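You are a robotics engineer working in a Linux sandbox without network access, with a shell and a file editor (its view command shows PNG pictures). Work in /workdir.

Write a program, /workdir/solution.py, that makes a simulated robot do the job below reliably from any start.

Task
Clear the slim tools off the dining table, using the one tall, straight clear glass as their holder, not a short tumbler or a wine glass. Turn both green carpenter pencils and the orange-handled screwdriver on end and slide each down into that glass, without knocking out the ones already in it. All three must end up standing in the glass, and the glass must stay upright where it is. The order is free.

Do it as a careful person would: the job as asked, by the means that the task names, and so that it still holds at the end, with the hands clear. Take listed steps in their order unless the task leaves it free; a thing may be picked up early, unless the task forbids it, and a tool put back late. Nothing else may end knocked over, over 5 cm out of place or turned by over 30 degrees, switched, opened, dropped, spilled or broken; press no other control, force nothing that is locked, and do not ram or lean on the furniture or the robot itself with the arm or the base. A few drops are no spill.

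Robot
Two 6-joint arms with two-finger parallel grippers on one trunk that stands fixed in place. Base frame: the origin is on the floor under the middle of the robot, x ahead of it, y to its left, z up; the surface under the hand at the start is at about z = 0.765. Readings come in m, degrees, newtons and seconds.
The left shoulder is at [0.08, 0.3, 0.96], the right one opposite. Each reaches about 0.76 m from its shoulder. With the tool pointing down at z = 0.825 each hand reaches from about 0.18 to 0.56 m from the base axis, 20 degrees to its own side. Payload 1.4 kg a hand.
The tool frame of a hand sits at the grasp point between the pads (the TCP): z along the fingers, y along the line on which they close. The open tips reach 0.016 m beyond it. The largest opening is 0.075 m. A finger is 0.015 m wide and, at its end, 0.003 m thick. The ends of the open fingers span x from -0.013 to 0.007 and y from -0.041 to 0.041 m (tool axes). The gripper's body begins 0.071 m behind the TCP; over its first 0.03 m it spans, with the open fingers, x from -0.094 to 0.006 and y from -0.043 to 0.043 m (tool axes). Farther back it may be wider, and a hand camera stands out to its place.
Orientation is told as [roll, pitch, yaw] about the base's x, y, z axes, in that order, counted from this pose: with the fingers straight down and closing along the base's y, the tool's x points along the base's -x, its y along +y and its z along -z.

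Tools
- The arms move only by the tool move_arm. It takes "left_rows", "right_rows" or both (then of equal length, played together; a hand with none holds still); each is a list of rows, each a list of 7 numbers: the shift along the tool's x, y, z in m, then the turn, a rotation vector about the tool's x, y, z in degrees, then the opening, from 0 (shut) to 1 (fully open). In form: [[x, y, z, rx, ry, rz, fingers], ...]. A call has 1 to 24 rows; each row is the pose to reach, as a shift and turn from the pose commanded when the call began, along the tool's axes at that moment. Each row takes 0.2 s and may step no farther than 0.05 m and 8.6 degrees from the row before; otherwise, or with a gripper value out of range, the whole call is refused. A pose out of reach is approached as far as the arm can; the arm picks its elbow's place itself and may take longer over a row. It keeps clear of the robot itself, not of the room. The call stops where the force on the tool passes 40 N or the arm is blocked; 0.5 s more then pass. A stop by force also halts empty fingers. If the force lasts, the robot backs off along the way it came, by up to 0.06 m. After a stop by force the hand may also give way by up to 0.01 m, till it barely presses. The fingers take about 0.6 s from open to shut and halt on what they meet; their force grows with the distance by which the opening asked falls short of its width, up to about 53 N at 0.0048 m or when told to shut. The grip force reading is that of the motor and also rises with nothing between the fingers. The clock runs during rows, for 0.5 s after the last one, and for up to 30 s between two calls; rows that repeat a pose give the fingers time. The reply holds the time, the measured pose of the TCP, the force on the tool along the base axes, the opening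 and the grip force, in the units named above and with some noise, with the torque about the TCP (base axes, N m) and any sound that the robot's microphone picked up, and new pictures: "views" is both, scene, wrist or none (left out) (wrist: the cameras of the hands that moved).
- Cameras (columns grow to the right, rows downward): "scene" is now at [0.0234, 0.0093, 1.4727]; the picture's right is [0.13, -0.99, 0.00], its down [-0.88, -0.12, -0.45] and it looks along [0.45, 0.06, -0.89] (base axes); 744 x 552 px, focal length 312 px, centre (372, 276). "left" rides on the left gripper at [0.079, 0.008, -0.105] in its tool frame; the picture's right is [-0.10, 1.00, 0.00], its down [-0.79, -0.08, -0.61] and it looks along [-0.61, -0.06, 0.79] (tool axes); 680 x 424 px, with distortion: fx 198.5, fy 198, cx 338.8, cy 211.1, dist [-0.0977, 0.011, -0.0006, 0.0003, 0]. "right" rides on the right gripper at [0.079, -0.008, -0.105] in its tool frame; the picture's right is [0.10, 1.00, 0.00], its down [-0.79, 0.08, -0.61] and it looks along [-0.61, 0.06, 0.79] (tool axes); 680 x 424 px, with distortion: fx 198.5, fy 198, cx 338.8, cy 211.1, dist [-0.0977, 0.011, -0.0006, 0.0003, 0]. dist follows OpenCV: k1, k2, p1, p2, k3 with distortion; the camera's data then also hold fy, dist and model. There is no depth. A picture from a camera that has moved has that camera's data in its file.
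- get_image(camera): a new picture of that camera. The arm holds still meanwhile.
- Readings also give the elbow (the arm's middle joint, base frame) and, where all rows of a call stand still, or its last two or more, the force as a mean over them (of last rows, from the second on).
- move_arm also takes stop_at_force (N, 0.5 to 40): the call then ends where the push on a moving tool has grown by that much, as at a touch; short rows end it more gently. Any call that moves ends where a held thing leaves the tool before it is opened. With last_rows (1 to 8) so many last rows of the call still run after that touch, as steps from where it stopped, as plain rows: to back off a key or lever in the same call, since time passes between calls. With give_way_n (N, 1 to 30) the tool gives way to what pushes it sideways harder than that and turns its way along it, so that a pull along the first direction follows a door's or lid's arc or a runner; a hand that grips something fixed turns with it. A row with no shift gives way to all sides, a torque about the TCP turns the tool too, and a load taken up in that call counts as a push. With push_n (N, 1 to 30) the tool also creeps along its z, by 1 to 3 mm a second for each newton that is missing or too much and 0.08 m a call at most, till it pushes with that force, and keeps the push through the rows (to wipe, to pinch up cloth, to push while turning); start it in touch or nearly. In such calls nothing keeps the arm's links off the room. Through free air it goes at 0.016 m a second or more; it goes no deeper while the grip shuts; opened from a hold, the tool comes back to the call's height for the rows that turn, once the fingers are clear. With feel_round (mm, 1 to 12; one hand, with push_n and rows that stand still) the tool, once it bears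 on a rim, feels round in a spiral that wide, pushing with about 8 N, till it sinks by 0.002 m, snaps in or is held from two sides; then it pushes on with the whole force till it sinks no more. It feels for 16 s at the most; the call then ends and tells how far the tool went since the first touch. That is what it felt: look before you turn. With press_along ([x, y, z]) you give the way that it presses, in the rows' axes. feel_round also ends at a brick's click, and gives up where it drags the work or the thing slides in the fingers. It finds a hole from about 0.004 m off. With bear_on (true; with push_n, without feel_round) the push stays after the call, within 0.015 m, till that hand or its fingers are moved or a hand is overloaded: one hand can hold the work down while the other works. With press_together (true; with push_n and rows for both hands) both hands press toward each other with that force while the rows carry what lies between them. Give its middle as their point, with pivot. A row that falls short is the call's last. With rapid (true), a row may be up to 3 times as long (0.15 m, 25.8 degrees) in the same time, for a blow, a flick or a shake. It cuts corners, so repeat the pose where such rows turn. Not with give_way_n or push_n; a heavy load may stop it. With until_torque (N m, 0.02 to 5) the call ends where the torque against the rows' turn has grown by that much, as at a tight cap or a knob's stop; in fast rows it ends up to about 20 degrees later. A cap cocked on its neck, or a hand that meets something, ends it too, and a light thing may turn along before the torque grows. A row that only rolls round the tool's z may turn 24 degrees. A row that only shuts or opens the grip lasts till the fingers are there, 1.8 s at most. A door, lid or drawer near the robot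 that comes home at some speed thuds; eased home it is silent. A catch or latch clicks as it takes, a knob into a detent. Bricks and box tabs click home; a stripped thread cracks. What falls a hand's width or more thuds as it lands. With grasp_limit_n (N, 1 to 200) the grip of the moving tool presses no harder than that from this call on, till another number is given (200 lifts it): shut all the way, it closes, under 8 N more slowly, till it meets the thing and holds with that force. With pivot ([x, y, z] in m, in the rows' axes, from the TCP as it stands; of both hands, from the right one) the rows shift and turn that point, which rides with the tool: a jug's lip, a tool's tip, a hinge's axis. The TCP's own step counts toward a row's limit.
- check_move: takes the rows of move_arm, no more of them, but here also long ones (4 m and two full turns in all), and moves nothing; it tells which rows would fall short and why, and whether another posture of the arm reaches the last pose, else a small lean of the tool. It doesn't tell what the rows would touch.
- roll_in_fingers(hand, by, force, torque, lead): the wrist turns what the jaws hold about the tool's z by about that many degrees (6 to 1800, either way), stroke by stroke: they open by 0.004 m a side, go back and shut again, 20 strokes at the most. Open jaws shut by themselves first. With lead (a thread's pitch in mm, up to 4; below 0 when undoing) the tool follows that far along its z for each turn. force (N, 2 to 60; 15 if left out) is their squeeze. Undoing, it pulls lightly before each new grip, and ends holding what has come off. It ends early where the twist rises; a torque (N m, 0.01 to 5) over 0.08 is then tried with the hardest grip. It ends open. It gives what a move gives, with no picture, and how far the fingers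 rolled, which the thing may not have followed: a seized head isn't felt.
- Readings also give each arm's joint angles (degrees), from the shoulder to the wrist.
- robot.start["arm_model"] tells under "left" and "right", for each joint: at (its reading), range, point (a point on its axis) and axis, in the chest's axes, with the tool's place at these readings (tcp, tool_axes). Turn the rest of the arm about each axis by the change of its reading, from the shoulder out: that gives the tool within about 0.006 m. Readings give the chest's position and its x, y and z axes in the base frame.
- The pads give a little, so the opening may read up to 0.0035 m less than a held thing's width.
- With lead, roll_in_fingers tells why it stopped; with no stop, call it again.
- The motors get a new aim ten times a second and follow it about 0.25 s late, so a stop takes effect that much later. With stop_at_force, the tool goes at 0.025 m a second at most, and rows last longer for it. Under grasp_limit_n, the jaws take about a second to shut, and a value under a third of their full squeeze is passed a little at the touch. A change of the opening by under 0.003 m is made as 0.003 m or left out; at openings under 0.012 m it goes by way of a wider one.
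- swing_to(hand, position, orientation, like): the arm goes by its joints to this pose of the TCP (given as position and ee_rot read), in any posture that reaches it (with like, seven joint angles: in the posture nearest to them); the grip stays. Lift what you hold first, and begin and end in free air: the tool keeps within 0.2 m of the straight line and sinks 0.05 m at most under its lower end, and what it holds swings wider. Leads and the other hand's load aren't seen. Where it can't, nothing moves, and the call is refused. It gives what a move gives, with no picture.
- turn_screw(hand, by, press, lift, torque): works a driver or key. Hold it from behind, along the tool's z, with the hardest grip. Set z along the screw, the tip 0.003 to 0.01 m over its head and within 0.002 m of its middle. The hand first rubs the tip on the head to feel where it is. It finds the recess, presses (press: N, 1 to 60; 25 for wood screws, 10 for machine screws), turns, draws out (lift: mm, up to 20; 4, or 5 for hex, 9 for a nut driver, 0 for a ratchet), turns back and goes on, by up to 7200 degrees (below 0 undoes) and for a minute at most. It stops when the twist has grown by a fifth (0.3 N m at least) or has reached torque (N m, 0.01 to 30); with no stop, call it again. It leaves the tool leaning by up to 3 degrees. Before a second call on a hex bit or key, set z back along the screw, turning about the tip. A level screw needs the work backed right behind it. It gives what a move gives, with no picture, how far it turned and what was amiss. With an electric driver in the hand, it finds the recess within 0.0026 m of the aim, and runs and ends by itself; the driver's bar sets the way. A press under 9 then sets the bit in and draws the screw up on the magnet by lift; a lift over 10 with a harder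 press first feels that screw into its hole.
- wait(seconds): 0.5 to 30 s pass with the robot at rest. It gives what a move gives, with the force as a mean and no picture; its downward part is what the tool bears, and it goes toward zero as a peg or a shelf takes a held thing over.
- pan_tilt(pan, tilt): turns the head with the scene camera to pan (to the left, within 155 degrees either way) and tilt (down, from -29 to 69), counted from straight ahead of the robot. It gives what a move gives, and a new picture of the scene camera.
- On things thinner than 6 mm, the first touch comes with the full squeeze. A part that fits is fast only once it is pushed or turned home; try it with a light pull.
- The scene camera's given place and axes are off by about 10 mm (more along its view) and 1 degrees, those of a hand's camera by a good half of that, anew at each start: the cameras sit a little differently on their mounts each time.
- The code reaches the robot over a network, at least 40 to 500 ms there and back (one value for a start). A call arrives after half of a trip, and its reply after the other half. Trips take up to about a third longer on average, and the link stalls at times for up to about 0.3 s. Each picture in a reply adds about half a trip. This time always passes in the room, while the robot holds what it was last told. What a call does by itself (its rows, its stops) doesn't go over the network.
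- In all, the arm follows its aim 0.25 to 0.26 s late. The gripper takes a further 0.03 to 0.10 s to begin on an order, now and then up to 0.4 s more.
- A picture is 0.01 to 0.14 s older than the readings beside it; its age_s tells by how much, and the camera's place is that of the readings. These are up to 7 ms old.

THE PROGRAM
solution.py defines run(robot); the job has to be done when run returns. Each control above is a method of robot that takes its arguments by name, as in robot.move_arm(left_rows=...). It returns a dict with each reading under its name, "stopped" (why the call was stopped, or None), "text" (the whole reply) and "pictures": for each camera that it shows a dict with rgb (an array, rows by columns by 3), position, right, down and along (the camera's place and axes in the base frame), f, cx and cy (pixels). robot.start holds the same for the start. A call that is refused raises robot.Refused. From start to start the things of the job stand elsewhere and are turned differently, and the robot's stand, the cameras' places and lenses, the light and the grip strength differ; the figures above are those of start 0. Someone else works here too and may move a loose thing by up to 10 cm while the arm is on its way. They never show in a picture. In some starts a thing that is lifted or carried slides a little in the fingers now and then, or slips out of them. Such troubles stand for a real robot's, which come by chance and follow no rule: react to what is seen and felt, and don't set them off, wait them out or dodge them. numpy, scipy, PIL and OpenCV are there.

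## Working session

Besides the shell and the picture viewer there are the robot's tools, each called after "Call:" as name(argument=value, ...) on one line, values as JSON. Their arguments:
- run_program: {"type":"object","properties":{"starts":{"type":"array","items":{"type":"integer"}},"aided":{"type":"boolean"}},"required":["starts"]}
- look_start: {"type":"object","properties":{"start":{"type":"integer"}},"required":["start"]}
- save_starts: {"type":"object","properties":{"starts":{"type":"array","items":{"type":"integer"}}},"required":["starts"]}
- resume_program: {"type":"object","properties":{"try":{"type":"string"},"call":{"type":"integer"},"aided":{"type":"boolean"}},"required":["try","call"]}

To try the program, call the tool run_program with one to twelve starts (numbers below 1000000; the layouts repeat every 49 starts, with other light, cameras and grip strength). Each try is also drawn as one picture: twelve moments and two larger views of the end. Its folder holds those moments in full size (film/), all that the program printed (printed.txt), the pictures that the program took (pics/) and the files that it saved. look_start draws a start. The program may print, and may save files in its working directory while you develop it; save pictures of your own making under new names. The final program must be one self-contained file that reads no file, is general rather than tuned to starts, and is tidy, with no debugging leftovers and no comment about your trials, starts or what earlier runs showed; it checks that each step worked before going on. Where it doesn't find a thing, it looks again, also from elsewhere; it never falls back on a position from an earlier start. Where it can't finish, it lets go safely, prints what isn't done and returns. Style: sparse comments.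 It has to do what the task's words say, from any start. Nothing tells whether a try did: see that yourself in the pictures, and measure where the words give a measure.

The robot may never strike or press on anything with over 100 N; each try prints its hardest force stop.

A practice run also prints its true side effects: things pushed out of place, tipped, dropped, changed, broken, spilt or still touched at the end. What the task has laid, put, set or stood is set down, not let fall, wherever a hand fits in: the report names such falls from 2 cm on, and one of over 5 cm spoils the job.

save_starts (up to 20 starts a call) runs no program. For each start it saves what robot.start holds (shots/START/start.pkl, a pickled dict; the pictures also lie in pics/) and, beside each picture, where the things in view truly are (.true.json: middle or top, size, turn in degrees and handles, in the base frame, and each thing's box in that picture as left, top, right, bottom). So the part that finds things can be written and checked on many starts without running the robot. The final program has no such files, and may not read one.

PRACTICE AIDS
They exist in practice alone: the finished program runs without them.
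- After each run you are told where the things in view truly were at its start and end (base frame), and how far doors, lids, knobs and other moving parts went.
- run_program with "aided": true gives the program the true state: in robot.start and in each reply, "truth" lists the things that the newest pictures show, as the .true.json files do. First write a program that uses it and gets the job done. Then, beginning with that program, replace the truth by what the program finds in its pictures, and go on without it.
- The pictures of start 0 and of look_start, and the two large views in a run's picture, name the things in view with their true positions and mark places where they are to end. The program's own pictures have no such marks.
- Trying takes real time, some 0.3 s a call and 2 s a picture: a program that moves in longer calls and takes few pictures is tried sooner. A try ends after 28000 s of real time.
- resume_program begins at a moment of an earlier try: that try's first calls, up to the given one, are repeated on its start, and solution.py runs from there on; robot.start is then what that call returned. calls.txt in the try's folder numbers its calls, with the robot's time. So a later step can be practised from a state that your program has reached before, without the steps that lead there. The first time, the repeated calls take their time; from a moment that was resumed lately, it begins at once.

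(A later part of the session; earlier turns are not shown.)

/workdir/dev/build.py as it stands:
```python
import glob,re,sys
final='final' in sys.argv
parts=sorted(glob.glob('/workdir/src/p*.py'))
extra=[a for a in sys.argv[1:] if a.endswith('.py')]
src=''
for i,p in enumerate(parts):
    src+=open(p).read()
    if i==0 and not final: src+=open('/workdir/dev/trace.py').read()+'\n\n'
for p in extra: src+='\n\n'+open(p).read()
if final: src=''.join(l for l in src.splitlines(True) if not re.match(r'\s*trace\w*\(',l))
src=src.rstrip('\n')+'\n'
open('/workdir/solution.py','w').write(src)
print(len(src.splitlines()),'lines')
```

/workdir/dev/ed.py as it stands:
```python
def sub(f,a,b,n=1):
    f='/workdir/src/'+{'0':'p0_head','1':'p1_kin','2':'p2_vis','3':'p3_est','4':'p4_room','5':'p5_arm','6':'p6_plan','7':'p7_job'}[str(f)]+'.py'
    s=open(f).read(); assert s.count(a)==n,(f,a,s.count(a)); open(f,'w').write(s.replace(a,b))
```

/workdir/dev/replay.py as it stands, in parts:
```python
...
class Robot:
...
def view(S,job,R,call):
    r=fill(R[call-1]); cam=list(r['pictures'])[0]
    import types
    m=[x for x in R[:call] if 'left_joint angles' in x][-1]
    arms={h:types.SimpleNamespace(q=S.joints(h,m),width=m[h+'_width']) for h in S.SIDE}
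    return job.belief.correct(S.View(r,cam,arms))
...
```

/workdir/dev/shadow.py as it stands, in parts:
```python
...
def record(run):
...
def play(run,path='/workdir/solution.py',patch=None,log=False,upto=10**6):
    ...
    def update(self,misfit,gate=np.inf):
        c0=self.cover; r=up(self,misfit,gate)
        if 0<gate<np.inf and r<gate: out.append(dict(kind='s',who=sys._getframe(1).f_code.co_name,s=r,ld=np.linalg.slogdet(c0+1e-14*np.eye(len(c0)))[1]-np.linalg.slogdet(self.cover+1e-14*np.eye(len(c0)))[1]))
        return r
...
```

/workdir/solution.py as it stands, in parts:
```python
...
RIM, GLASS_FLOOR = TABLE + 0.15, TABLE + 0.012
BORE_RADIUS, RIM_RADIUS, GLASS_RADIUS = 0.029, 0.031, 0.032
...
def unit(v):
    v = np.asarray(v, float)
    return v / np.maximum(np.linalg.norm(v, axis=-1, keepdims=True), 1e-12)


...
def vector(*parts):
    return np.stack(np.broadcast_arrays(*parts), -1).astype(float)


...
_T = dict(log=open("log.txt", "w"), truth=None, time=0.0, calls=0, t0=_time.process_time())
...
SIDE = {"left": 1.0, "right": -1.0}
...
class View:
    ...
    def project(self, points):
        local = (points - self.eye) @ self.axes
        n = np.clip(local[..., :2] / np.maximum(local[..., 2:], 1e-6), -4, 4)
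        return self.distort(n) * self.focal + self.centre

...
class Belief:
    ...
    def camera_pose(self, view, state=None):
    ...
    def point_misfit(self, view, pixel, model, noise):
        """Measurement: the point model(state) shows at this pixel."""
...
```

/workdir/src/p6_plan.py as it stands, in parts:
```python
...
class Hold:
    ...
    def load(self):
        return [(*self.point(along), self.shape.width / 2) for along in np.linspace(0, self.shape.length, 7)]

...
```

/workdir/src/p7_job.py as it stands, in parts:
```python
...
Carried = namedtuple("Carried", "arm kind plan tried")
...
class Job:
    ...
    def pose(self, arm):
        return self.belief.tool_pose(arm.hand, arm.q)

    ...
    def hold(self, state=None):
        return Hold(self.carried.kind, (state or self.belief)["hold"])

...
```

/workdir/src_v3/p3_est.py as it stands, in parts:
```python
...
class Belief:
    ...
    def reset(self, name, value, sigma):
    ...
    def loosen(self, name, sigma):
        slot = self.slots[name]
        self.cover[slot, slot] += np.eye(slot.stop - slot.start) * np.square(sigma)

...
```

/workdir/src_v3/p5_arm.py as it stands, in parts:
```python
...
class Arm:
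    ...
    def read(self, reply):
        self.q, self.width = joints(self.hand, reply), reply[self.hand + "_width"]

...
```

View /workdir/dev/a.png

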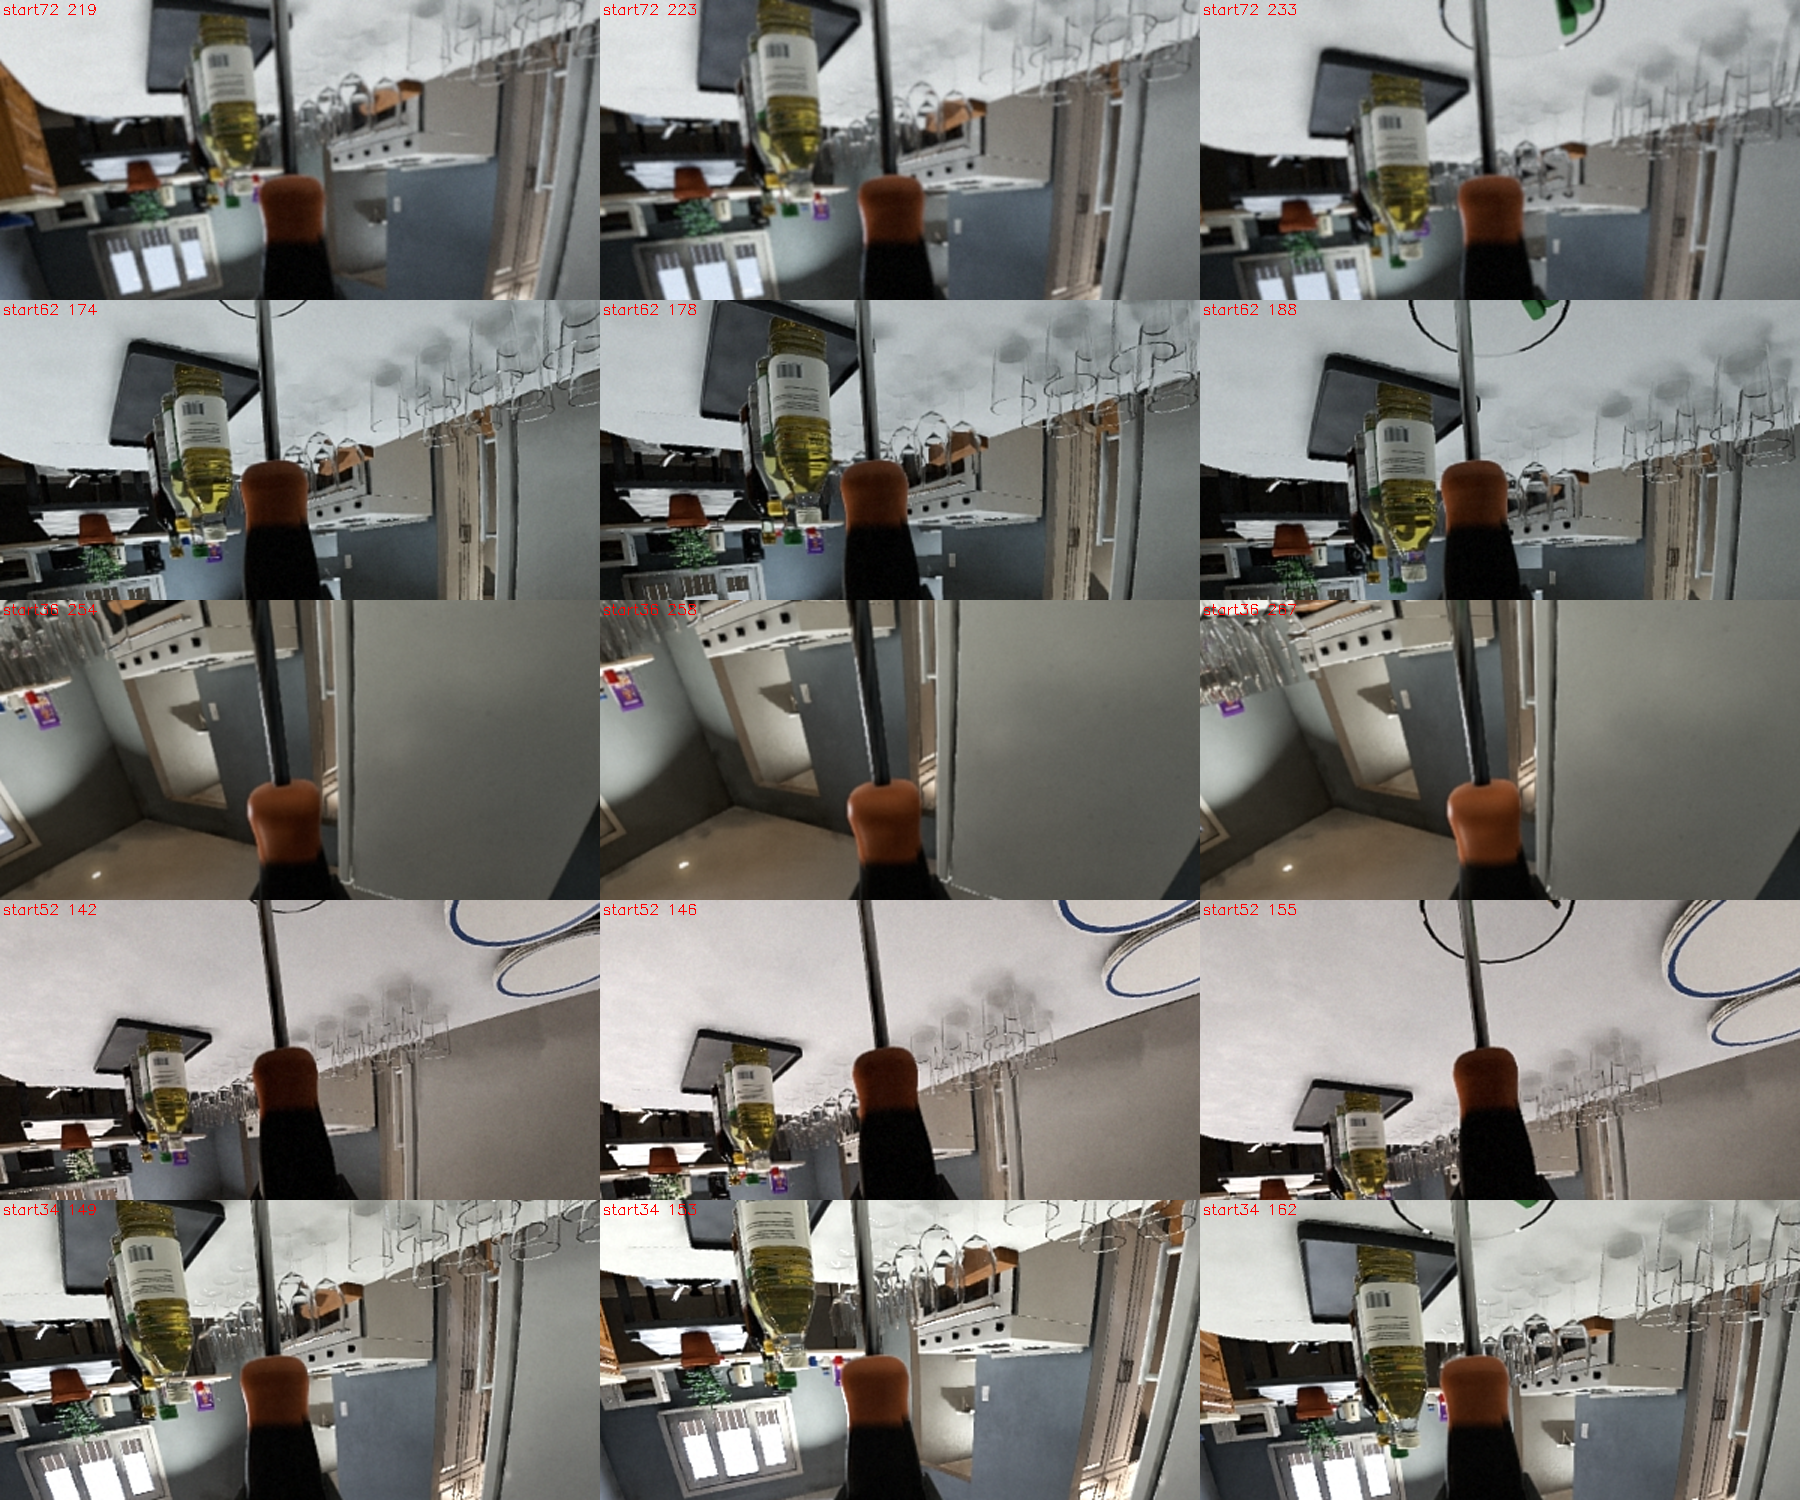

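```bash
cd /workdir/dev; cat shadow.py; ls cache | head; du -sh cache ../runs; df -h /workdir | tail -1; free -g | head -2
```

```text
# Record the estimator's events of a run, then play them on another solution's estimator and compare with the truth.
import sys; sys.path.insert(0,'/workdir/dev')
from replay import *
import types,copy,contextlib
def record(run):
    cache=f'/workdir/dev/cache/{run}.pkl'
    if os.path.exists(cache): return pickle.load(open(cache,'rb'))
    S=load(f'/workdir/runs/{run}/solution.py'); R=replies(run); rob=Robot(R,10**6)
    S._T['log']=open(os.devnull,'w'); S.trace_room=lambda j:None; S.trace_note=lambda r:None
    E=[]; depth=[0]
    vi=S.View.__init__
    def vinit(self,reply,camera,arms): vi(self,reply,camera,arms); self.call=next(i for i,r in enumerate(R) if r is reply)+1
    S.View.__init__=vinit
    def ctx(job): return dict(call=rob.n,stowed=dict(job.stowed),top=job.room.glass_top,q={h:a.q.copy() for h,a in job.arms.items()})
    def wrap(name,make,after=False):
        f=getattr(S.Job,name)
        def g(job,*a,**k):
            if not after and not depth[0]: E.append((make(job,*a,**k),ctx(job)))
            depth[0]+=name in('notice',)
            try: r=f(job,*a,**k)
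            finally: depth[0]-=name in('notice',)
            if after: E.append((make(job,*a,**k),ctx(job)))
            return r
        setattr(S.Job,name,g)
    wrap('notice',lambda j,v:('notice',v.call,v.camera))
    wrap('see_held',lambda j,vs:('work',[(v.call,v.camera) for v in vs],j._play))
    law=S.Job.look_at_work
    def law2(job,play): job._play=play; return law(job,play)
    S.Job.look_at_work=law2
    wrap('travel',lambda j,arm,*a,**k:('travel',arm.hand),True)
    wrap('map_room',lambda j:('map',[v.call for v in j.views],None if j.room.glass is None else j.belief['glass'].copy()))
    wrap('let_go',lambda j,o:('let_go',))
    tt=S.Job.touch_table
    pk=S.Job.pick
    def pick(job,tool,plan): job._tool=tool; return pk(job,tool,plan)
    S.Job.pick=pick
    wrap('touch_table',lambda j,arm,*a:('touch',arm.hand,None if j.carried else (j._tool.kind,j.belief[j._tool.name][:2].copy())),True)
    job=S.Job(rob)
    try:
        with contextlib.redirect_stdout(None): job.work()
    except Stop: pass
    os.makedirs('/workdir/dev/cache',exist_ok=True); pickle.dump(E,open(cache,'wb'))
    return E
def truth_at(R,call,name):
    for r in R[:call][::-1]:
        ts=[t for t in r.get('truth',[]) if name in t['name']]
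        if ts or r is not R[call-1] and 'truth' in r: return ts
    return []
def play(run,path='/workdir/solution.py',patch=None,log=False,upto=10**6):
    E=record(run); R=replies(run); S=load(path)
    S._T['log']=open(os.devnull,'w'); S.trace_room=lambda j:None; S.trace_note=lambda r:None
    if patch: patch(S)
    rob=Robot(R,0); job=S.Job(rob); out=[]
    up=S.Belief.update
    def update(self,misfit,gate=np.inf):
        c0=self.cover; r=up(self,misfit,gate)
        if 0<gate<np.inf and r<gate: out.append(dict(kind='s',who=sys._getframe(1).f_code.co_name,s=r,ld=np.linalg.slogdet(c0+1e-14*np.eye(len(c0)))[1]-np.linalg.slogdet(self.cover+1e-14*np.eye(len(c0)))[1]))
        return r
    S.Belief.update=update
    def V(call,cam):
        r=fill(R[call-1]); m=[x for x in R[:call] if 'left_joint angles' in x][-1]
        arms={h:types.SimpleNamespace(q=S.joints(h,m),width=m[h+'_width']) for h in S.SIDE}
        return job.belief.correct(S.View(r,cam,arms))
    lastq={h:a.q for h,a in job.arms.items()}
    for k,(e,c) in enumerate(E):
        if c['call']>upto: break
        S._T['calls']=c['call']; S._T['truth']=R[c['call']-1].get('truth')
        if log: S._T['log']=sys.stdout if log[0]<=c['call']<=log[1] else open(os.devnull,'w')
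        job.stowed=c['stowed']; job.room.glass_top=c['top']
        for h,a in job.arms.items(): a.q=c['q'][h]
        if e[0]=='notice':
            if job.room.inland is None:
                vs=[V(x[1],'scene') for x,_ in E[:3]][::-1]; job.views=vs; job.room.scan(vs); job.room.furnish(vs[-1],[],[])
            job.notice(V(e[1],e[2]))
        elif e[0]=='map':
            job.views=[V(x,'scene') for x in e[1]]
            if e[2] is not None and (job.room.glass is None or np.linalg.norm(job.belief['glass']-e[2])>0.04):
                job.belief.reset('glass',e[2],0.1); job.room.glass=S.vector(*e[2],0); job.see_glass(job.views[-1],0.25)
            if sum(x[0]=='map' for x,_ in E[:k])<2: job.map_room()
        elif e[0]=='travel':
            if hasattr(job.belief,'moved'): job.belief.moved(e[1],c['q'][e[1]])
            else: job.belief.loosen(e[1]+' offset',0.003)
        elif e[0]=='touch':
            if e[2]:
                t=min(job.lying(e[2][0]),key=lambda t:np.linalg.norm(job.belief[t.name][:2]-e[2][1]),default=None); ts=truth_at(R,c['call'],e[2][0])
                if t and ts:
                    b,w=t.line(job.belief); tt=min(ts,key=lambda x:np.linalg.norm(x['centre']-b-0.07*w))
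                    if w@S.level(np.radians(tt['yaw']))<0: print('FLIPPED',run,c['call'])
            if hasattr(job,'felt_table') and e[2]: job.felt_table(job.arms[e[1]])
            if e[2]:
                tool=min(job.lying(e[2][0]),key=lambda t:np.linalg.norm(job.belief[t.name][:2]-e[2][1]),default=None)
                if tool is None: print('lost',run,c['call']); break
                arm=job.arms[e[1]]
                job.belief.reset('hold',S.Hold.of(tool.kind,*tool.line(job.belief),*job.pose(arm)).state,getattr(S,'TAKEN',{}).get(tool.kind,[0.003,0.002,0.001,0.04,0.015]))
                job.carried=S.Carried(arm,tool.kind,None,[]); job.tools.remove(tool); job.refresh(); n=0
        elif e[0]=='let_go': job.carried=None
        elif e[0]=='work':
            vs=[V(*x) for x in e[1]]; pics=iter(vs); job.picture=lambda *a:next(pics); job.check_grip=lambda:None
            g,h=job.look_at_work(e[2])
            p,A=job.pose(job.carried.arm); hold=job.hold(); mid=p+A@hold.point(hold.shape.length/2); way=A@hold.way
            ts=truth_at(R,c['call'],job.carried.kind); gs=truth_at(R,c['call'],'tall glass')
            if ts and gs and abs(way[2])>0.8:
                t=min(ts,key=lambda t:np.linalg.norm(np.array(t['centre'])-mid))
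                tw=S.unit(np.array(t['centre'])-t['handles'][0]) if job.carried.kind=='screwdriver' else way
                s=-np.sign(way[2])*hold.shape.length/2; ge=np.r_[job.belief['glass']-gs[0]['centre'][:2],0]
                foot=(mid+s*way)-(np.array(t['centre'])+s*tw)-ge; top=(mid-s*way)-(np.array(t['centre'])-s*tw)-ge
                hd=S.unit(A[:,2]*(1,1,0)); F=np.array([hd,np.cross(S.UP,hd),S.UP]); foot,top=F@foot-(job.carried.kind=='screwdriver')*np.array([0.009,0,0]),F@top
                pass
                out.append(dict(hd=np.degrees(np.arctan2(hd[1],hd[0])),hand=job.carried.arm.hand,hold=hold.state*[1000,1000,1000,57.3,57.3],run=run,call=c['call'],kind=job.carried.kind,n=n,seen=h,foot=foot*1000,top=top*1000,z=mid[2]-abs(s),play=e[2])); n+=1
    b=job.belief
    for h in S.SIDE: out.append(dict(kind='end',**{k:(b[h+' '+k].copy(),b.cover[b.slots[h+' '+k],b.slots[h+' '+k]].copy()) for k in('sag','offset','camera')}))
    return out
def report(out,show=8):
    for w in sorted({x['who'] for x in out if x['kind']=='s'}):
        v=np.array([x['s'] for x in out if x['kind']=='s' and x['who']==w]); print(w,len(v),'mean',v.mean().round(2),'99%',np.percentile(v,99).round(1),end=' | ')
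    print('NLL',round(sum(x['s']+x['ld'] for x in out if x['kind']=='s')),'n',sum(x['kind']=='s' for x in out))
    for kind in('pencil','screwdriver'):
        o=[x for x in out if x['kind']==kind and x['play']<1 and x['z']>0.915]
        xy=np.array([np.hypot(*x['foot'][:2]) for x in o]); z=np.array([x['foot'][2] for x in o]); tp=np.array([np.hypot(*x['top'][:2]) for x in o])
        print(kind,len(o),'unseen',sum(not x['seen'] for x in o),'foot xy med/90/max',np.percentile(xy,[50,90,100]).round(1),'top',np.percentile(tp,[50,90,100]).round(1),'z mean/sd/max',z.mean().round(1),z.std().round(1),np.abs(z).max().round(1))
        for x in o:
            if np.hypot(*x['foot'][:2])>show or abs(x['foot'][2])>show+1: print('   ',x['run'],x['call'],x['n'],x['seen'],x['foot'].round(0),x['top'].round(0),x['hand'],round(x['hd']),x['hold'].round(0))
def _job(a):
    try: return play(*a)
    except Exception as ex:
        import traceback; traceback.print_exc(); return []
def batch(runs,patch=None,path='/workdir/solution.py'):
    import multiprocessing as mp
    with mp.Pool(os.cpu_count()) as p: return sum(p.map(_job,[(r,path,patch) for r in runs],1),[])
RUNS=[r for r in sorted(os.listdir('/workdir/runs')) if r[:3]>='012' and r not in('013_start13','013_start17','011_start7') and os.path.exists(f'/workdir/runs/{r}/replies.pkl')]
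if __name__=='__main__':
    report(batch(RUNS))
012_start7.pkl
013_start11.pkl
013_start14.pkl
013_start15.pkl
013_start16.pkl
013_start18.pkl
013_start19.pkl
013_start20.pkl
013_start21.pkl
208K	cache
3.7G	../runs
/dev/vda        252G  5.3G   76G   7% /
               total        used        free      shared  buff/cache   available
Mem:               3           0           3           0           0           3
```

```bash
cd /workdir/dev; export OMP_NUM_THREADS=1; cat > rec.py <<'EOF'
from shadow import *
import time
for a in sys.argv[1:]:
    for d in sorted(glob.glob('/workdir/runs/%s*'%a)):
        t=time.time(); r=os.path.basename(d)
        try: print(r,len(record(r)),round(time.time()-t),flush=True)
        except Exception as e: print(r,'failed',repr(e),flush=True)
EOF
timeout 500 python3 rec.py 026_start72 026_start79
```

```text
026_start72 109 77
026_start79 71 48
```

```bash
cd /workdir/dev; export OMP_NUM_THREADS=1; nohup python3 rec.py 026 025 024 > /tmp/rec.log 2>&1 &
sleep 1; cd /workdir/dev; python3 - <<'EOF'
s=open('shadow.py').read()
s=s.replace("job.check_grip=lambda:None","job.check_grip=lambda:None; job.carried.arm.settled=True")
s=s.replace("for h,a in job.arms.items(): a.q=c['q'][h]","for h,a in job.arms.items(): a.q=c['q'][h]; a.settled=True")
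s=s.replace("job.carried=S.Carried(arm,tool.kind,None,[])","job.carried=S.Carried(arm,tool.kind,None,[])")
s=s.replace("F@foot-(job.carried.kind=='screwdriver')*np.array([0.009,0,0])","F@foot")
open('shadow.py','w').write(s)
EOF
cat > x30.py <<'EOF'
from shadow import *
import time
t=time.time(); out=play('026_start72'); print(time.time()-t)
for x in out:
    if x['kind'] in('pencil','screwdriver'): print(x['call'],x['kind'],x['foot'].round(0),x['top'].round(0),x['hold'].round(0),round(x['z'],3))
EOF
python3 x30.py
```

```text
26.974982976913452
82 pencil [-0.  0. -4.] [-0.  0. -4.] [13.  5.  0. 30.  0.] 0.943
86 pencil [-2. -0. -4.] [-2. -0. -4.] [13.  5.  0. 29.  0.] 0.945
95 pencil [-2. -2. -4.] [-2. -2. -4.] [12.  5.  0. 30.  0.] 0.869
162 pencil [-1.  0. -4.] [-1.  0. -4.] [14.  5. -0. 29.  0.] 0.943
166 pencil [-2. -1. -4.] [-2. -1. -4.] [15.  4.  1. 29.  0.] 0.946
175 pencil [-2. -2. -3.] [-2. -2. -3.] [15.  4.  0. 30. -0.] 0.869
219 screwdriver [ 18.   6. -10.] [  4.  12. -11.] [45. -5.  1. 21.  0.] 0.937
223 screwdriver [ 18.   6. -13.] [  5.   9. -13.] [47. -5.  1. 22.  1.] 0.947
233 screwdriver [ 20.   8. -12.] [  2.   7. -11.] [47. -6.  2. 23.  1.] 0.863
```

```bash
cd /workdir/dev; export OMP_NUM_THREADS=1; cp ../solution.py /tmp/sol_a.py; python3 - <<'EOF'
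from ed import sub
sub(2,'''    """Dark rings of the rim's size at the rim's height, as (score, middle), the best first."""''',
'''    """Dark rings like the rim, as (score, middle), the best first. From close by, their size tells their height."""''')
sub(2,'np.linspace(0.88, 1.12, 7)','np.linspace(0.88, 1.12, 13)')
sub(2,'''    score, xs, ys = scores.max(0)[pad:-pad, pad:-pad], xs[pad:-pad], ys[pad:-pad]
    peaks = (score >= cv2.dilate(score, np.ones((25, 25), np.uint8))) & (score > least)
    return sorted(((score[i, j], vector(xs[i], ys[j], RIM)) for i, j in np.argwhere(peaks)), key=lambda r: -r[0])
''','''    scores, xs, ys = scores[:, pad:-pad, pad:-pad], xs[pad:-pad], ys[pad:-pad]
    score, rims = scores.max(0), []
    for i, j in np.argwhere((score >= cv2.dilate(score, np.ones((25, 25), np.uint8))) & (score > least)):
        radius = np.average(radii, weights=np.exp(15 * scores[:, i, j]))
        rims.append((score[i, j], view.eye + (vector(xs[i], ys[j], RIM) - view.eye) * RIM_RADIUS / radius))
    return sorted(rims, key=lambda rim: -rim[0])
''')
sub(7,'''        def misfit(at):
            noise = np.hypot(0.6, 0.001 * view.focal[0] / np.linalg.norm(at - view.eye))
            return self.belief.point_misfit(view, view.project(at), lambda s: vector(*s["glass"].T, RIM), noise)
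''','''        def middle(state):
            return vector(*state["glass"].T, RIM)

        def misfit(at):
            noise = np.hypot(0.6, 0.001 * view.focal[0] / np.linalg.norm(at - view.eye))
            return self.belief.point_misfit(view, view.project(at), middle, noise)
''')
sub(7,'''self.belief.update(misfit(at), 20) < 20:
                return True
''','''self.belief.update(misfit(at), 20) < 20:
                if view.camera in SIDE and score > RANGE_SCORE:
                    _RANGES.append((np.linalg.norm(at - view.eye), np.linalg.norm(middle(self.belief) - self.belief.camera_pose(view)[0]), unit(view.eye - at)[2], score, _T["calls"]))
                    self.belief.update(self.belief.range_misfit(view, np.linalg.norm(at - view.eye), middle, RANGE_NOISE), 9)
                return True
''')
sub(7,'EMPTY = 0.0015\n','EMPTY = 0.0015\nRANGE_SCORE, RANGE_NOISE, _RANGES = 0.5, 10, []\n')
sub(3,'''    def rod_misfit(''','''    def range_misfit(self, view, distance, model, noise):
        """Measurement: the point model(state) is this far from the camera, within a share noise."""
        def misfit(state):
            sight = model(state) - self.camera_pose(view, state)[0]
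            return (np.linalg.norm(sight, axis=-1, keepdims=True) / distance - 1) / noise
        return misfit

    def rod_misfit(''')
EOF
python3 build.py; cat > x31.py <<'EOF'
from shadow import *
import functools
def go(runs,**kw):
    outs=[];rg=[]
    for r in runs:
        keep=[]
        def patch(S):
            keep.append(S)
            for k,v in kw.items(): setattr(S,k,v)
        try: outs+=play(r,patch=patch)
        except Exception as e: print(r,'failed',repr(e))
        rg+=[(r,*x) for x in getattr(keep[0],'_RANGES',[])]
    return outs,rg
def rep(out):
    print('NLL',round(sum(x['s']+x['ld'] for x in out if x['kind']=='s')),'n',sum(x['kind']=='s' for x in out))
    for kind in('pencil','screwdriver'):
        o=[x for x in out if x['kind']==kind and x['play']<1 and x['z']>0.915]
        m=np.array([(x['foot']+x['top'])/2 for x in o]); f=np.array([x['foot'] for x in o]); xy=np.hypot(m[:,0],m[:,1])
        print(kind,len(o),'mid mean',m.mean(0).round(1),'sd',m.std(0).round(1),'xy',np.percentile(xy,[50,90,100]).round(1),'foot mean',f.mean(0).round(1),'sd',f.std(0).round(1))
        print('   worst',[(o[j]['run'][-2:],m[j].round(0).tolist()) for j in np.argsort(-xy)[:5]])
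if __name__=='__main__':
    runs=[os.path.basename(f)[:-4] for f in sorted(glob.glob('/workdir/dev/cache/02[4-9]_*.pkl'))]
    kw=eval('dict('+sys.argv[2]+')') if len(sys.argv)>2 else {}
    out,rg=go(runs,**kw); pickle.dump((out,rg),open(f'/tmp/x31_{sys.argv[1]}.pkl','wb')); rep(out)
EOF
sleep 540; cat /tmp/rec.log
```

```text
1765 lines
026_start71 90 70
026_start72 109 0
026_start73 99 75
026_start74 95 68
026_start75 101 91
026_start76 122 88
026_start77 106 69
026_start78 104 93
026_start79 71 0
```

```bash
while pgrep -f rec.py >/dev/null; do sleep 10; done; cat /tmp/rec.log | tail -28; cd /workdir/dev; export OMP_NUM_THREADS=1; python3 x31.py base
```

```text
Still running in the background as job /tmp/bash_jobs.1000/9aee7beb0d4a (pid 9023).
```

```bash
tail -5 /tmp/rec.log; wc -l /tmp/rec.log; ps aux | grep -E "rec.py|x31" | head; cat /tmp/bash_jobs.1000/9aee7beb0d4a/stdout
```

```text
024_start56 91 72
024_start57 89 75
024_start58 152 119
024_start59 93 66
024_start60 68 41
36 /tmp/rec.log
agent    10169  0.0  0.0   4320  2684 ?        S    12:09   0:00 grep -E rec.py|x31
026_start79 71 0
026_start80 88 78
026_start81 145 98
026_start82 138 93
025_start55 71 35
025_start58 86 48
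025_start61 74 44
025_start62 86 68
025_start63 128 96
025_start64 82 47
025_start65 71 47
025_start66 71 53
025_start67 98 73
025_start68 83 49
025_start69 88 39
025_start70 71 40
024_start49 88 65
024_start50 113 94
024_start51 155 123
024_start52 71 45
024_start53 100 80
024_start54 98 72
024_start55 366 379
024_start56 91 72
024_start57 89 75
024_start58 152 119
024_start59 93 66
024_start60 68 41
```

```bash
ps aux | grep -E "x31" | head -2; tail -n +29 /tmp/bash_jobs.1000/9aee7beb0d4a/stdout
```

```text
agent    10470  0.0  0.0   4320  2676 ?        S    12:20   0:00 grep -E x31
```

```bash
cd /workdir/dev; tail -n +29 /tmp/bash_jobs.1000/9aee7beb0d4a/stdout; python3 - <<'EOF'
import pickle,numpy as np
out,rg=pickle.load(open('/tmp/x31_base.pkl','rb'))
A=np.array([x[1:] for x in rg]); ratio=A[:,0]/A[:,1]-1
print(len(A))
for lo,hi in ((0.35,0.5),(0.5,0.65),(0.65,0.8),(0.8,0.95),(0.95,1.01)):
  for dlo,dhi in ((0,0.17),(0.17,0.27),(0.27,1)):
    m=(A[:,2]>=lo)&(A[:,2]<hi)&(A[:,1]>=dlo)&(A[:,1]<dhi)
    if m.sum()>2: print(lo,dlo,m.sum(),'dist',A[m,1].mean().round(3),'ratio med',np.median(ratio[m]).round(3),'sd',ratio[m].std().round(3),'score',A[m,3].mean().round(2))
# within-run scatter for top views
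import collections
d=collections.defaultdict(list)
for x,r in zip(rg,ratio):
    if x[3]>0.9 and x[2]<0.27: d[x[0][-2:]].append(int(round(r*1000)))
print(dict(d))
EOF
```

```text
NLL 23965 n 7084
pencil 74 mid mean [-0.9 -0.2 -2.8] sd [1.4 1.8 3.8] xy [1.9 3.  8.3] foot mean [-0.9 -0.2 -2.8] sd [1.4 1.8 3.8]
   worst [('82', [-5.0, 7.0, 7.0]), ('74', [-1.0, -6.0, -12.0]), ('77', [-2.0, 5.0, 4.0]), ('74', [1.0, -5.0, -7.0]), ('78', [-2.0, 4.0, -3.0])]
screwdriver 43 mid mean [ 2.9  1.3 -2.3] sd [2.5 2.9 3.1] xy [ 3.9  7.1 13.8] foot mean [11.1 -1.2 -2.5] sd [3.4 4.  3. ]
   worst [('72', [12.0, 6.0, -12.0]), ('62', [8.0, 5.0, -6.0]), ('52', [6.0, 6.0, -4.0]), ('59', [-0.0, 7.0, -6.0]), ('67', [4.0, 6.0, -6.0])]
428
0.35 0 23 dist 0.142 ratio med 0.022 sd 0.012 score 0.65
0.35 0.17 4 dist 0.228 ratio med 0.017 sd 0.016 score 0.7
0.35 0.27 8 dist 0.339 ratio med 0.021 sd 0.007 score 0.58
0.5 0 47 dist 0.151 ratio med 0.024 sd 0.016 score 0.66
0.5 0.17 59 dist 0.242 ratio med 0.019 sd 0.011 score 0.73
0.5 0.27 23 dist 0.338 ratio med 0.007 sd 0.016 score 0.77
0.65 0 3 dist 0.158 ratio med 0.026 sd 0.014 score 0.71
0.65 0.17 22 dist 0.238 ratio med 0.016 sd 0.015 score 0.78
0.65 0.27 12 dist 0.295 ratio med 0.017 sd 0.015 score 0.86
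0.8 0.17 36 dist 0.23 ratio med 0.014 sd 0.03 score 0.85
0.95 0.17 191 dist 0.223 ratio med 0.022 sd 0.017 score 0.97
{'49': [16, 49, 17, 15, 21, 29], '50': [0, 8, 17, 15], '51': [30, 10, 9, 1, 15, 2], '52': [38, 32, 25, 31, 43], '53': [42, 13, 26, 23], '54': [48, 14, 53, 17, 13, 15, 18], '55': [57, 24, 17, 56, 25, 17, 22, 29, 25], '56': [46, 20, 30, 37, 34], '57': [61, 8, 3, 24, 10, 10], '58': [13, 9, 5, 18, 26, 10, 19, 11, 7, 7, 13, 17, 27, 8], '59': [23, 9, 27, 17, 12, 8], '60': [31, 17, 7, 4, 1, 9], '61': [57, 38, 45, 51, 57], '62': [54, 25, 33, 35, 56], '63': [19, 21, 23, 20, 4, 20], '64': [15, -2, 11, 2, -13, 2], '65': [14, 22, -3, -1, 10, 22], '66': [67, 35, 41, 70, 34, 34], '67': [27, 17, 29, 24], '68': [30, 21, 15, 45], '69': [16, 12, 13, 16, 13, 26, 7], '70': [-15, 6, 1, 2, 12, 2], '71': [76, 15, 22, 40, 40, 40], '72': [60, 36, 45, 37], '73': [13, 23, 21, 1, 14, 10, 14], '74': [33, 48, 42, 59, 9, 8], '75': [7, 30, 24, 15, 32, 12, 27], '76': [35, 26, 10, 22, 23, 19, 4], '77': [27, 18, 28, 7, 27, 29, 25], '78': [66, 1, 3, 16, 21, 34, 53], '79': [16, 25, 24, 30, 26, -34], '80': [36, 30, 29, 22, 28], '81': [50, 35, 27, 34, 34, -53, -74], '82': [17, 28, 32, 34, 30]}
```

```bash
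cd /workdir/dev; export OMP_NUM_THREADS=1; python3 - <<'EOF'
s=open('shadow.py').read()
a=s.index("            p,A=job.pose(job.carried.arm); hold=job.hold(); mid")
b=s.index("    b=job.belief\n")
body=s[a:b]
new="            own=job.belief.mean\n            for vi,mean in enumerate([own]+[x.mean for x in getattr(S,'SHADOWS',[])]):\n                job.belief.mean=mean\n"+''.join('    '+l for l in body.replace("dict(hd=","dict(vi=vi,hd=").splitlines(True))+"            job.belief.mean=own\n"
s=s[:a]+new+s[b:]
s=s.replace("    rob=Robot(R,0); job=S.Job(rob); out=[]\n","    rob=Robot(R,0); job=S.Job(rob); out=[]\n    if hasattr(S,'HOOK'): S.HOOK(job)\n")
open('shadow.py','w').write(s)
EOF
cat > x32.py <<'EOF'
from shadow import *
from x31 import rep
import copy
VAR=eval(sys.argv[2])
def patch(S):
    B=S.Belief; reset,loosen,update,rm=B.reset,B.loosen,B.update,B.range_misfit
    class Sh(B): pass
    Sh.reset,Sh.loosen,Sh.update=reset,loosen,update
    def hook(job):
        b=job.belief; S.SHADOWS=[]
        for v in VAR:
            x=copy.deepcopy(b); x.__class__=Sh; x.v=v; S.SHADOWS.append(x)
        last=[b.mean.copy()]; depth=[0]
        def sync():
            d=b.mean-last[0]
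            for x in S.SHADOWS: x.mean=x.mean+d
        def r(self,name,value,sigma):
            sync(); depth[0]+=1; reset(self,name,value,sigma); depth[0]-=1; last[0]=b.mean.copy()
            for x in S.SHADOWS: x.reset(name,value,sigma)
        def l(self,name,sigma):
            loosen(self,name,sigma)
            if not depth[0]:
                for x in S.SHADOWS: x.loosen(name,x.v.get('walk',sigma) if np.isscalar(sigma) and sigma==0.003 else sigma)
        def u(self,misfit,gate=np.inf):
            sync(); s=update(self,misfit,gate); last[0]=b.mean.copy()
            if s<gate and not hasattr(misfit,'rng'):
                for x in S.SHADOWS: x.update(misfit)
            return s
        def m(self,view,distance,model,noise):
            for x in S.SHADOWS:
                if x.v.get('noise'): x.update(rm(x,view,distance/(1+x.v.get('bias',0.02)),model,x.v['noise']),9)
            f=rm(self,view,distance,model,noise); f.rng=1; return f
        B.reset,B.loosen,B.update,B.range_misfit=r,l,u,m
    S.HOOK=hook
runs=[os.path.basename(f)[:-4] for f in sorted(glob.glob('/workdir/dev/cache/02[4-9]_*.pkl')) if '024_start55' not in f]
out=[]
for r in runs:
    try: out+=play(r,patch=patch)
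    except Exception as e: print(r,'failed',repr(e),flush=True)
    pickle.dump(out,open(f'/tmp/x32_{sys.argv[1]}.pkl','wb'))
for i,v in enumerate(['main']+VAR):
    print('==',v); rep([x for x in out if x.get('vi')==i])
EOF
python3 x32.py a "[dict(noise=0.012),dict(noise=0.02),dict(noise=0.012,bias=0.012),dict(noise=0.012,walk=0.006),dict(noise=0.012,walk=0.001)]"
```

```text
Still running in the background as job /tmp/bash_jobs.1000/70b221834d69 (pid 10545).
```

```bash
cat /tmp/bash_jobs.1000/70b221834d69/stdout /tmp/bash_jobs.1000/70b221834d69/stderr | grep -v NLL
```

```text
== main
pencil 71 mid mean [-0.8 -0.3 -2.8] sd [1.4 1.8 3.8] xy [1.8 3.1 8.3] foot mean [-0.8 -0.3 -2.8] sd [1.4 1.8 3.8]
   worst [('82', [-5.0, 7.0, 7.0]), ('74', [-1.0, -6.0, -12.0]), ('77', [-2.0, 5.0, 4.0]), ('74', [1.0, -5.0, -7.0]), ('78', [-2.0, 4.0, -3.0])]
screwdriver 43 mid mean [ 2.9  1.3 -2.3] sd [2.5 2.9 3.1] xy [ 3.9  7.1 13.8] foot mean [11.1 -1.2 -2.5] sd [3.4 4.  3. ]
   worst [('72', [12.0, 6.0, -12.0]), ('62', [8.0, 5.0, -6.0]), ('52', [6.0, 6.0, -4.0]), ('59', [-0.0, 7.0, -6.0]), ('67', [4.0, 6.0, -6.0])]
== {'noise': 0.012}
pencil 71 mid mean [-0.8 -0.3 -2.9] sd [1.3 1.8 3.6] xy [1.8 2.9 8.1] foot mean [-0.8 -0.3 -2.9] sd [1.3 1.8 3.6]
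   worst [('82', [-4.0, 7.0, 7.0]), ('74', [-1.0, -6.0, -12.0]), ('77', [-2.0, 5.0, 4.0]), ('74', [1.0, -5.0, -7.0]), ('78', [-2.0, 4.0, -3.0])]
screwdriver 43 mid mean [ 2.8  1.2 -2.2] sd [2.3 2.7 2.6] xy [ 3.9  7.  11.9] foot mean [11.  -1.3 -2.5] sd [3.3 3.9 2.5]
   worst [('72', [11.0, 6.0, -9.0]), ('52', [6.0, 6.0, -5.0]), ('62', [7.0, 4.0, -4.0]), ('67', [4.0, 6.0, -7.0]), ('59', [-0.0, 7.0, -6.0])]
== {'noise': 0.02}
pencil 71 mid mean [-0.8 -0.3 -2.8] sd [1.3 1.8 3.7] xy [1.8 2.9 8.2] foot mean [-0.8 -0.3 -2.8] sd [1.3 1.8 3.7]
   worst [('82', [-5.0, 7.0, 7.0]), ('74', [-1.0, -6.0, -12.0]), ('77', [-2.0, 5.0, 4.0]), ('74', [1.0, -5.0, -7.0]), ('78', [-2.0, 4.0, -3.0])]
screwdriver 43 mid mean [ 2.8  1.2 -2.3] sd [2.4 2.8 2.7] xy [ 3.8  7.  12.8] foot mean [11.  -1.2 -2.5] sd [3.3 3.9 2.6]
   worst [('72', [11.0, 6.0, -10.0]), ('52', [6.0, 6.0, -4.0]), ('62', [8.0, 5.0, -5.0]), ('67', [4.0, 6.0, -6.0]), ('59', [-0.0, 7.0, -6.0])]
== {'noise': 0.012, 'bias': 0.012}
pencil 71 mid mean [-1.  -0.2 -2.6] sd [1.3 1.8 3.7] xy [1.9 3.2 8.3] foot mean [-1.  -0.2 -2.6] sd [1.3 1.8 3.7]
   worst [('82', [-5.0, 7.0, 7.0]), ('74', [-1.0, -6.0, -11.0]), ('77', [-2.0, 5.0, 5.0]), ('74', [1.0, -4.0, -7.0]), ('78', [-2.0, 4.0, -3.0])]
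screwdriver 43 mid mean [ 2.6  1.  -1.7] sd [2.3 2.7 2.6] xy [ 3.8  6.9 11.5] foot mean [10.9 -1.4 -2. ] sd [3.3 3.9 2.5]
   worst [('72', [10.0, 5.0, -9.0]), ('52', [6.0, 6.0, -4.0]), ('62', [7.0, 4.0, -3.0]), ('59', [-0.0, 7.0, -6.0]), ('67', [4.0, 6.0, -6.0])]
== {'noise': 0.012, 'walk': 0.006}
pencil 71 mid mean [-0.8 -0.2 -2.9] sd [1.4 1.8 3.7] xy [1.7 3.4 8.6] foot mean [-0.8 -0.2 -2.9] sd [1.4 1.8 3.7]
   worst [('82', [-4.0, 7.0, 8.0]), ('77', [-2.0, 5.0, 5.0]), ('74', [1.0, -4.0, -7.0]), ('78', [-2.0, 4.0, -3.0]), ('60', [-3.0, 2.0, -6.0])]
screwdriver 43 mid mean [ 2.9  1.5 -2.8] sd [2.5 3.  3.2] xy [ 3.9  7.9 12.6] foot mean [11.3 -0.9 -3.1] sd [3.3 3.7 3.1]
   worst [('72', [11.0, 6.0, -11.0]), ('52', [8.0, 7.0, -7.0]), ('62', [8.0, 5.0, -7.0]), ('67', [5.0, 7.0, -6.0]), ('59', [-1.0, 8.0, -8.0])]
== {'noise': 0.012, 'walk': 0.001}
pencil 71 mid mean [-0.8 -0.3 -2.8] sd [1.4 1.9 3.5] xy [2.  3.2 8.4] foot mean [-0.8 -0.3 -2.8] sd [1.4 1.9 3.5]
   worst [('74', [-1.0, -8.0, -14.0]), ('82', [-4.0, 5.0, 5.0]), ('74', [1.0, -5.0, -7.0]), ('77', [-2.0, 4.0, 3.0]), ('78', [-3.0, 3.0, -4.0])]
screwdriver 43 mid mean [ 2.6  1.  -1.6] sd [2.2 2.6 2.2] xy [3.5 6.  9.6] foot mean [10.6 -1.5 -1.8] sd [3.4 4.2 2.2]
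   worst [('72', [8.0, 5.0, -6.0]), ('62', [7.0, 5.0, -2.0]), ('52', [6.0, 6.0, -4.0]), ('59', [-0.0, 7.0, -5.0]), ('51', [5.0, 3.0, -4.0])]
```

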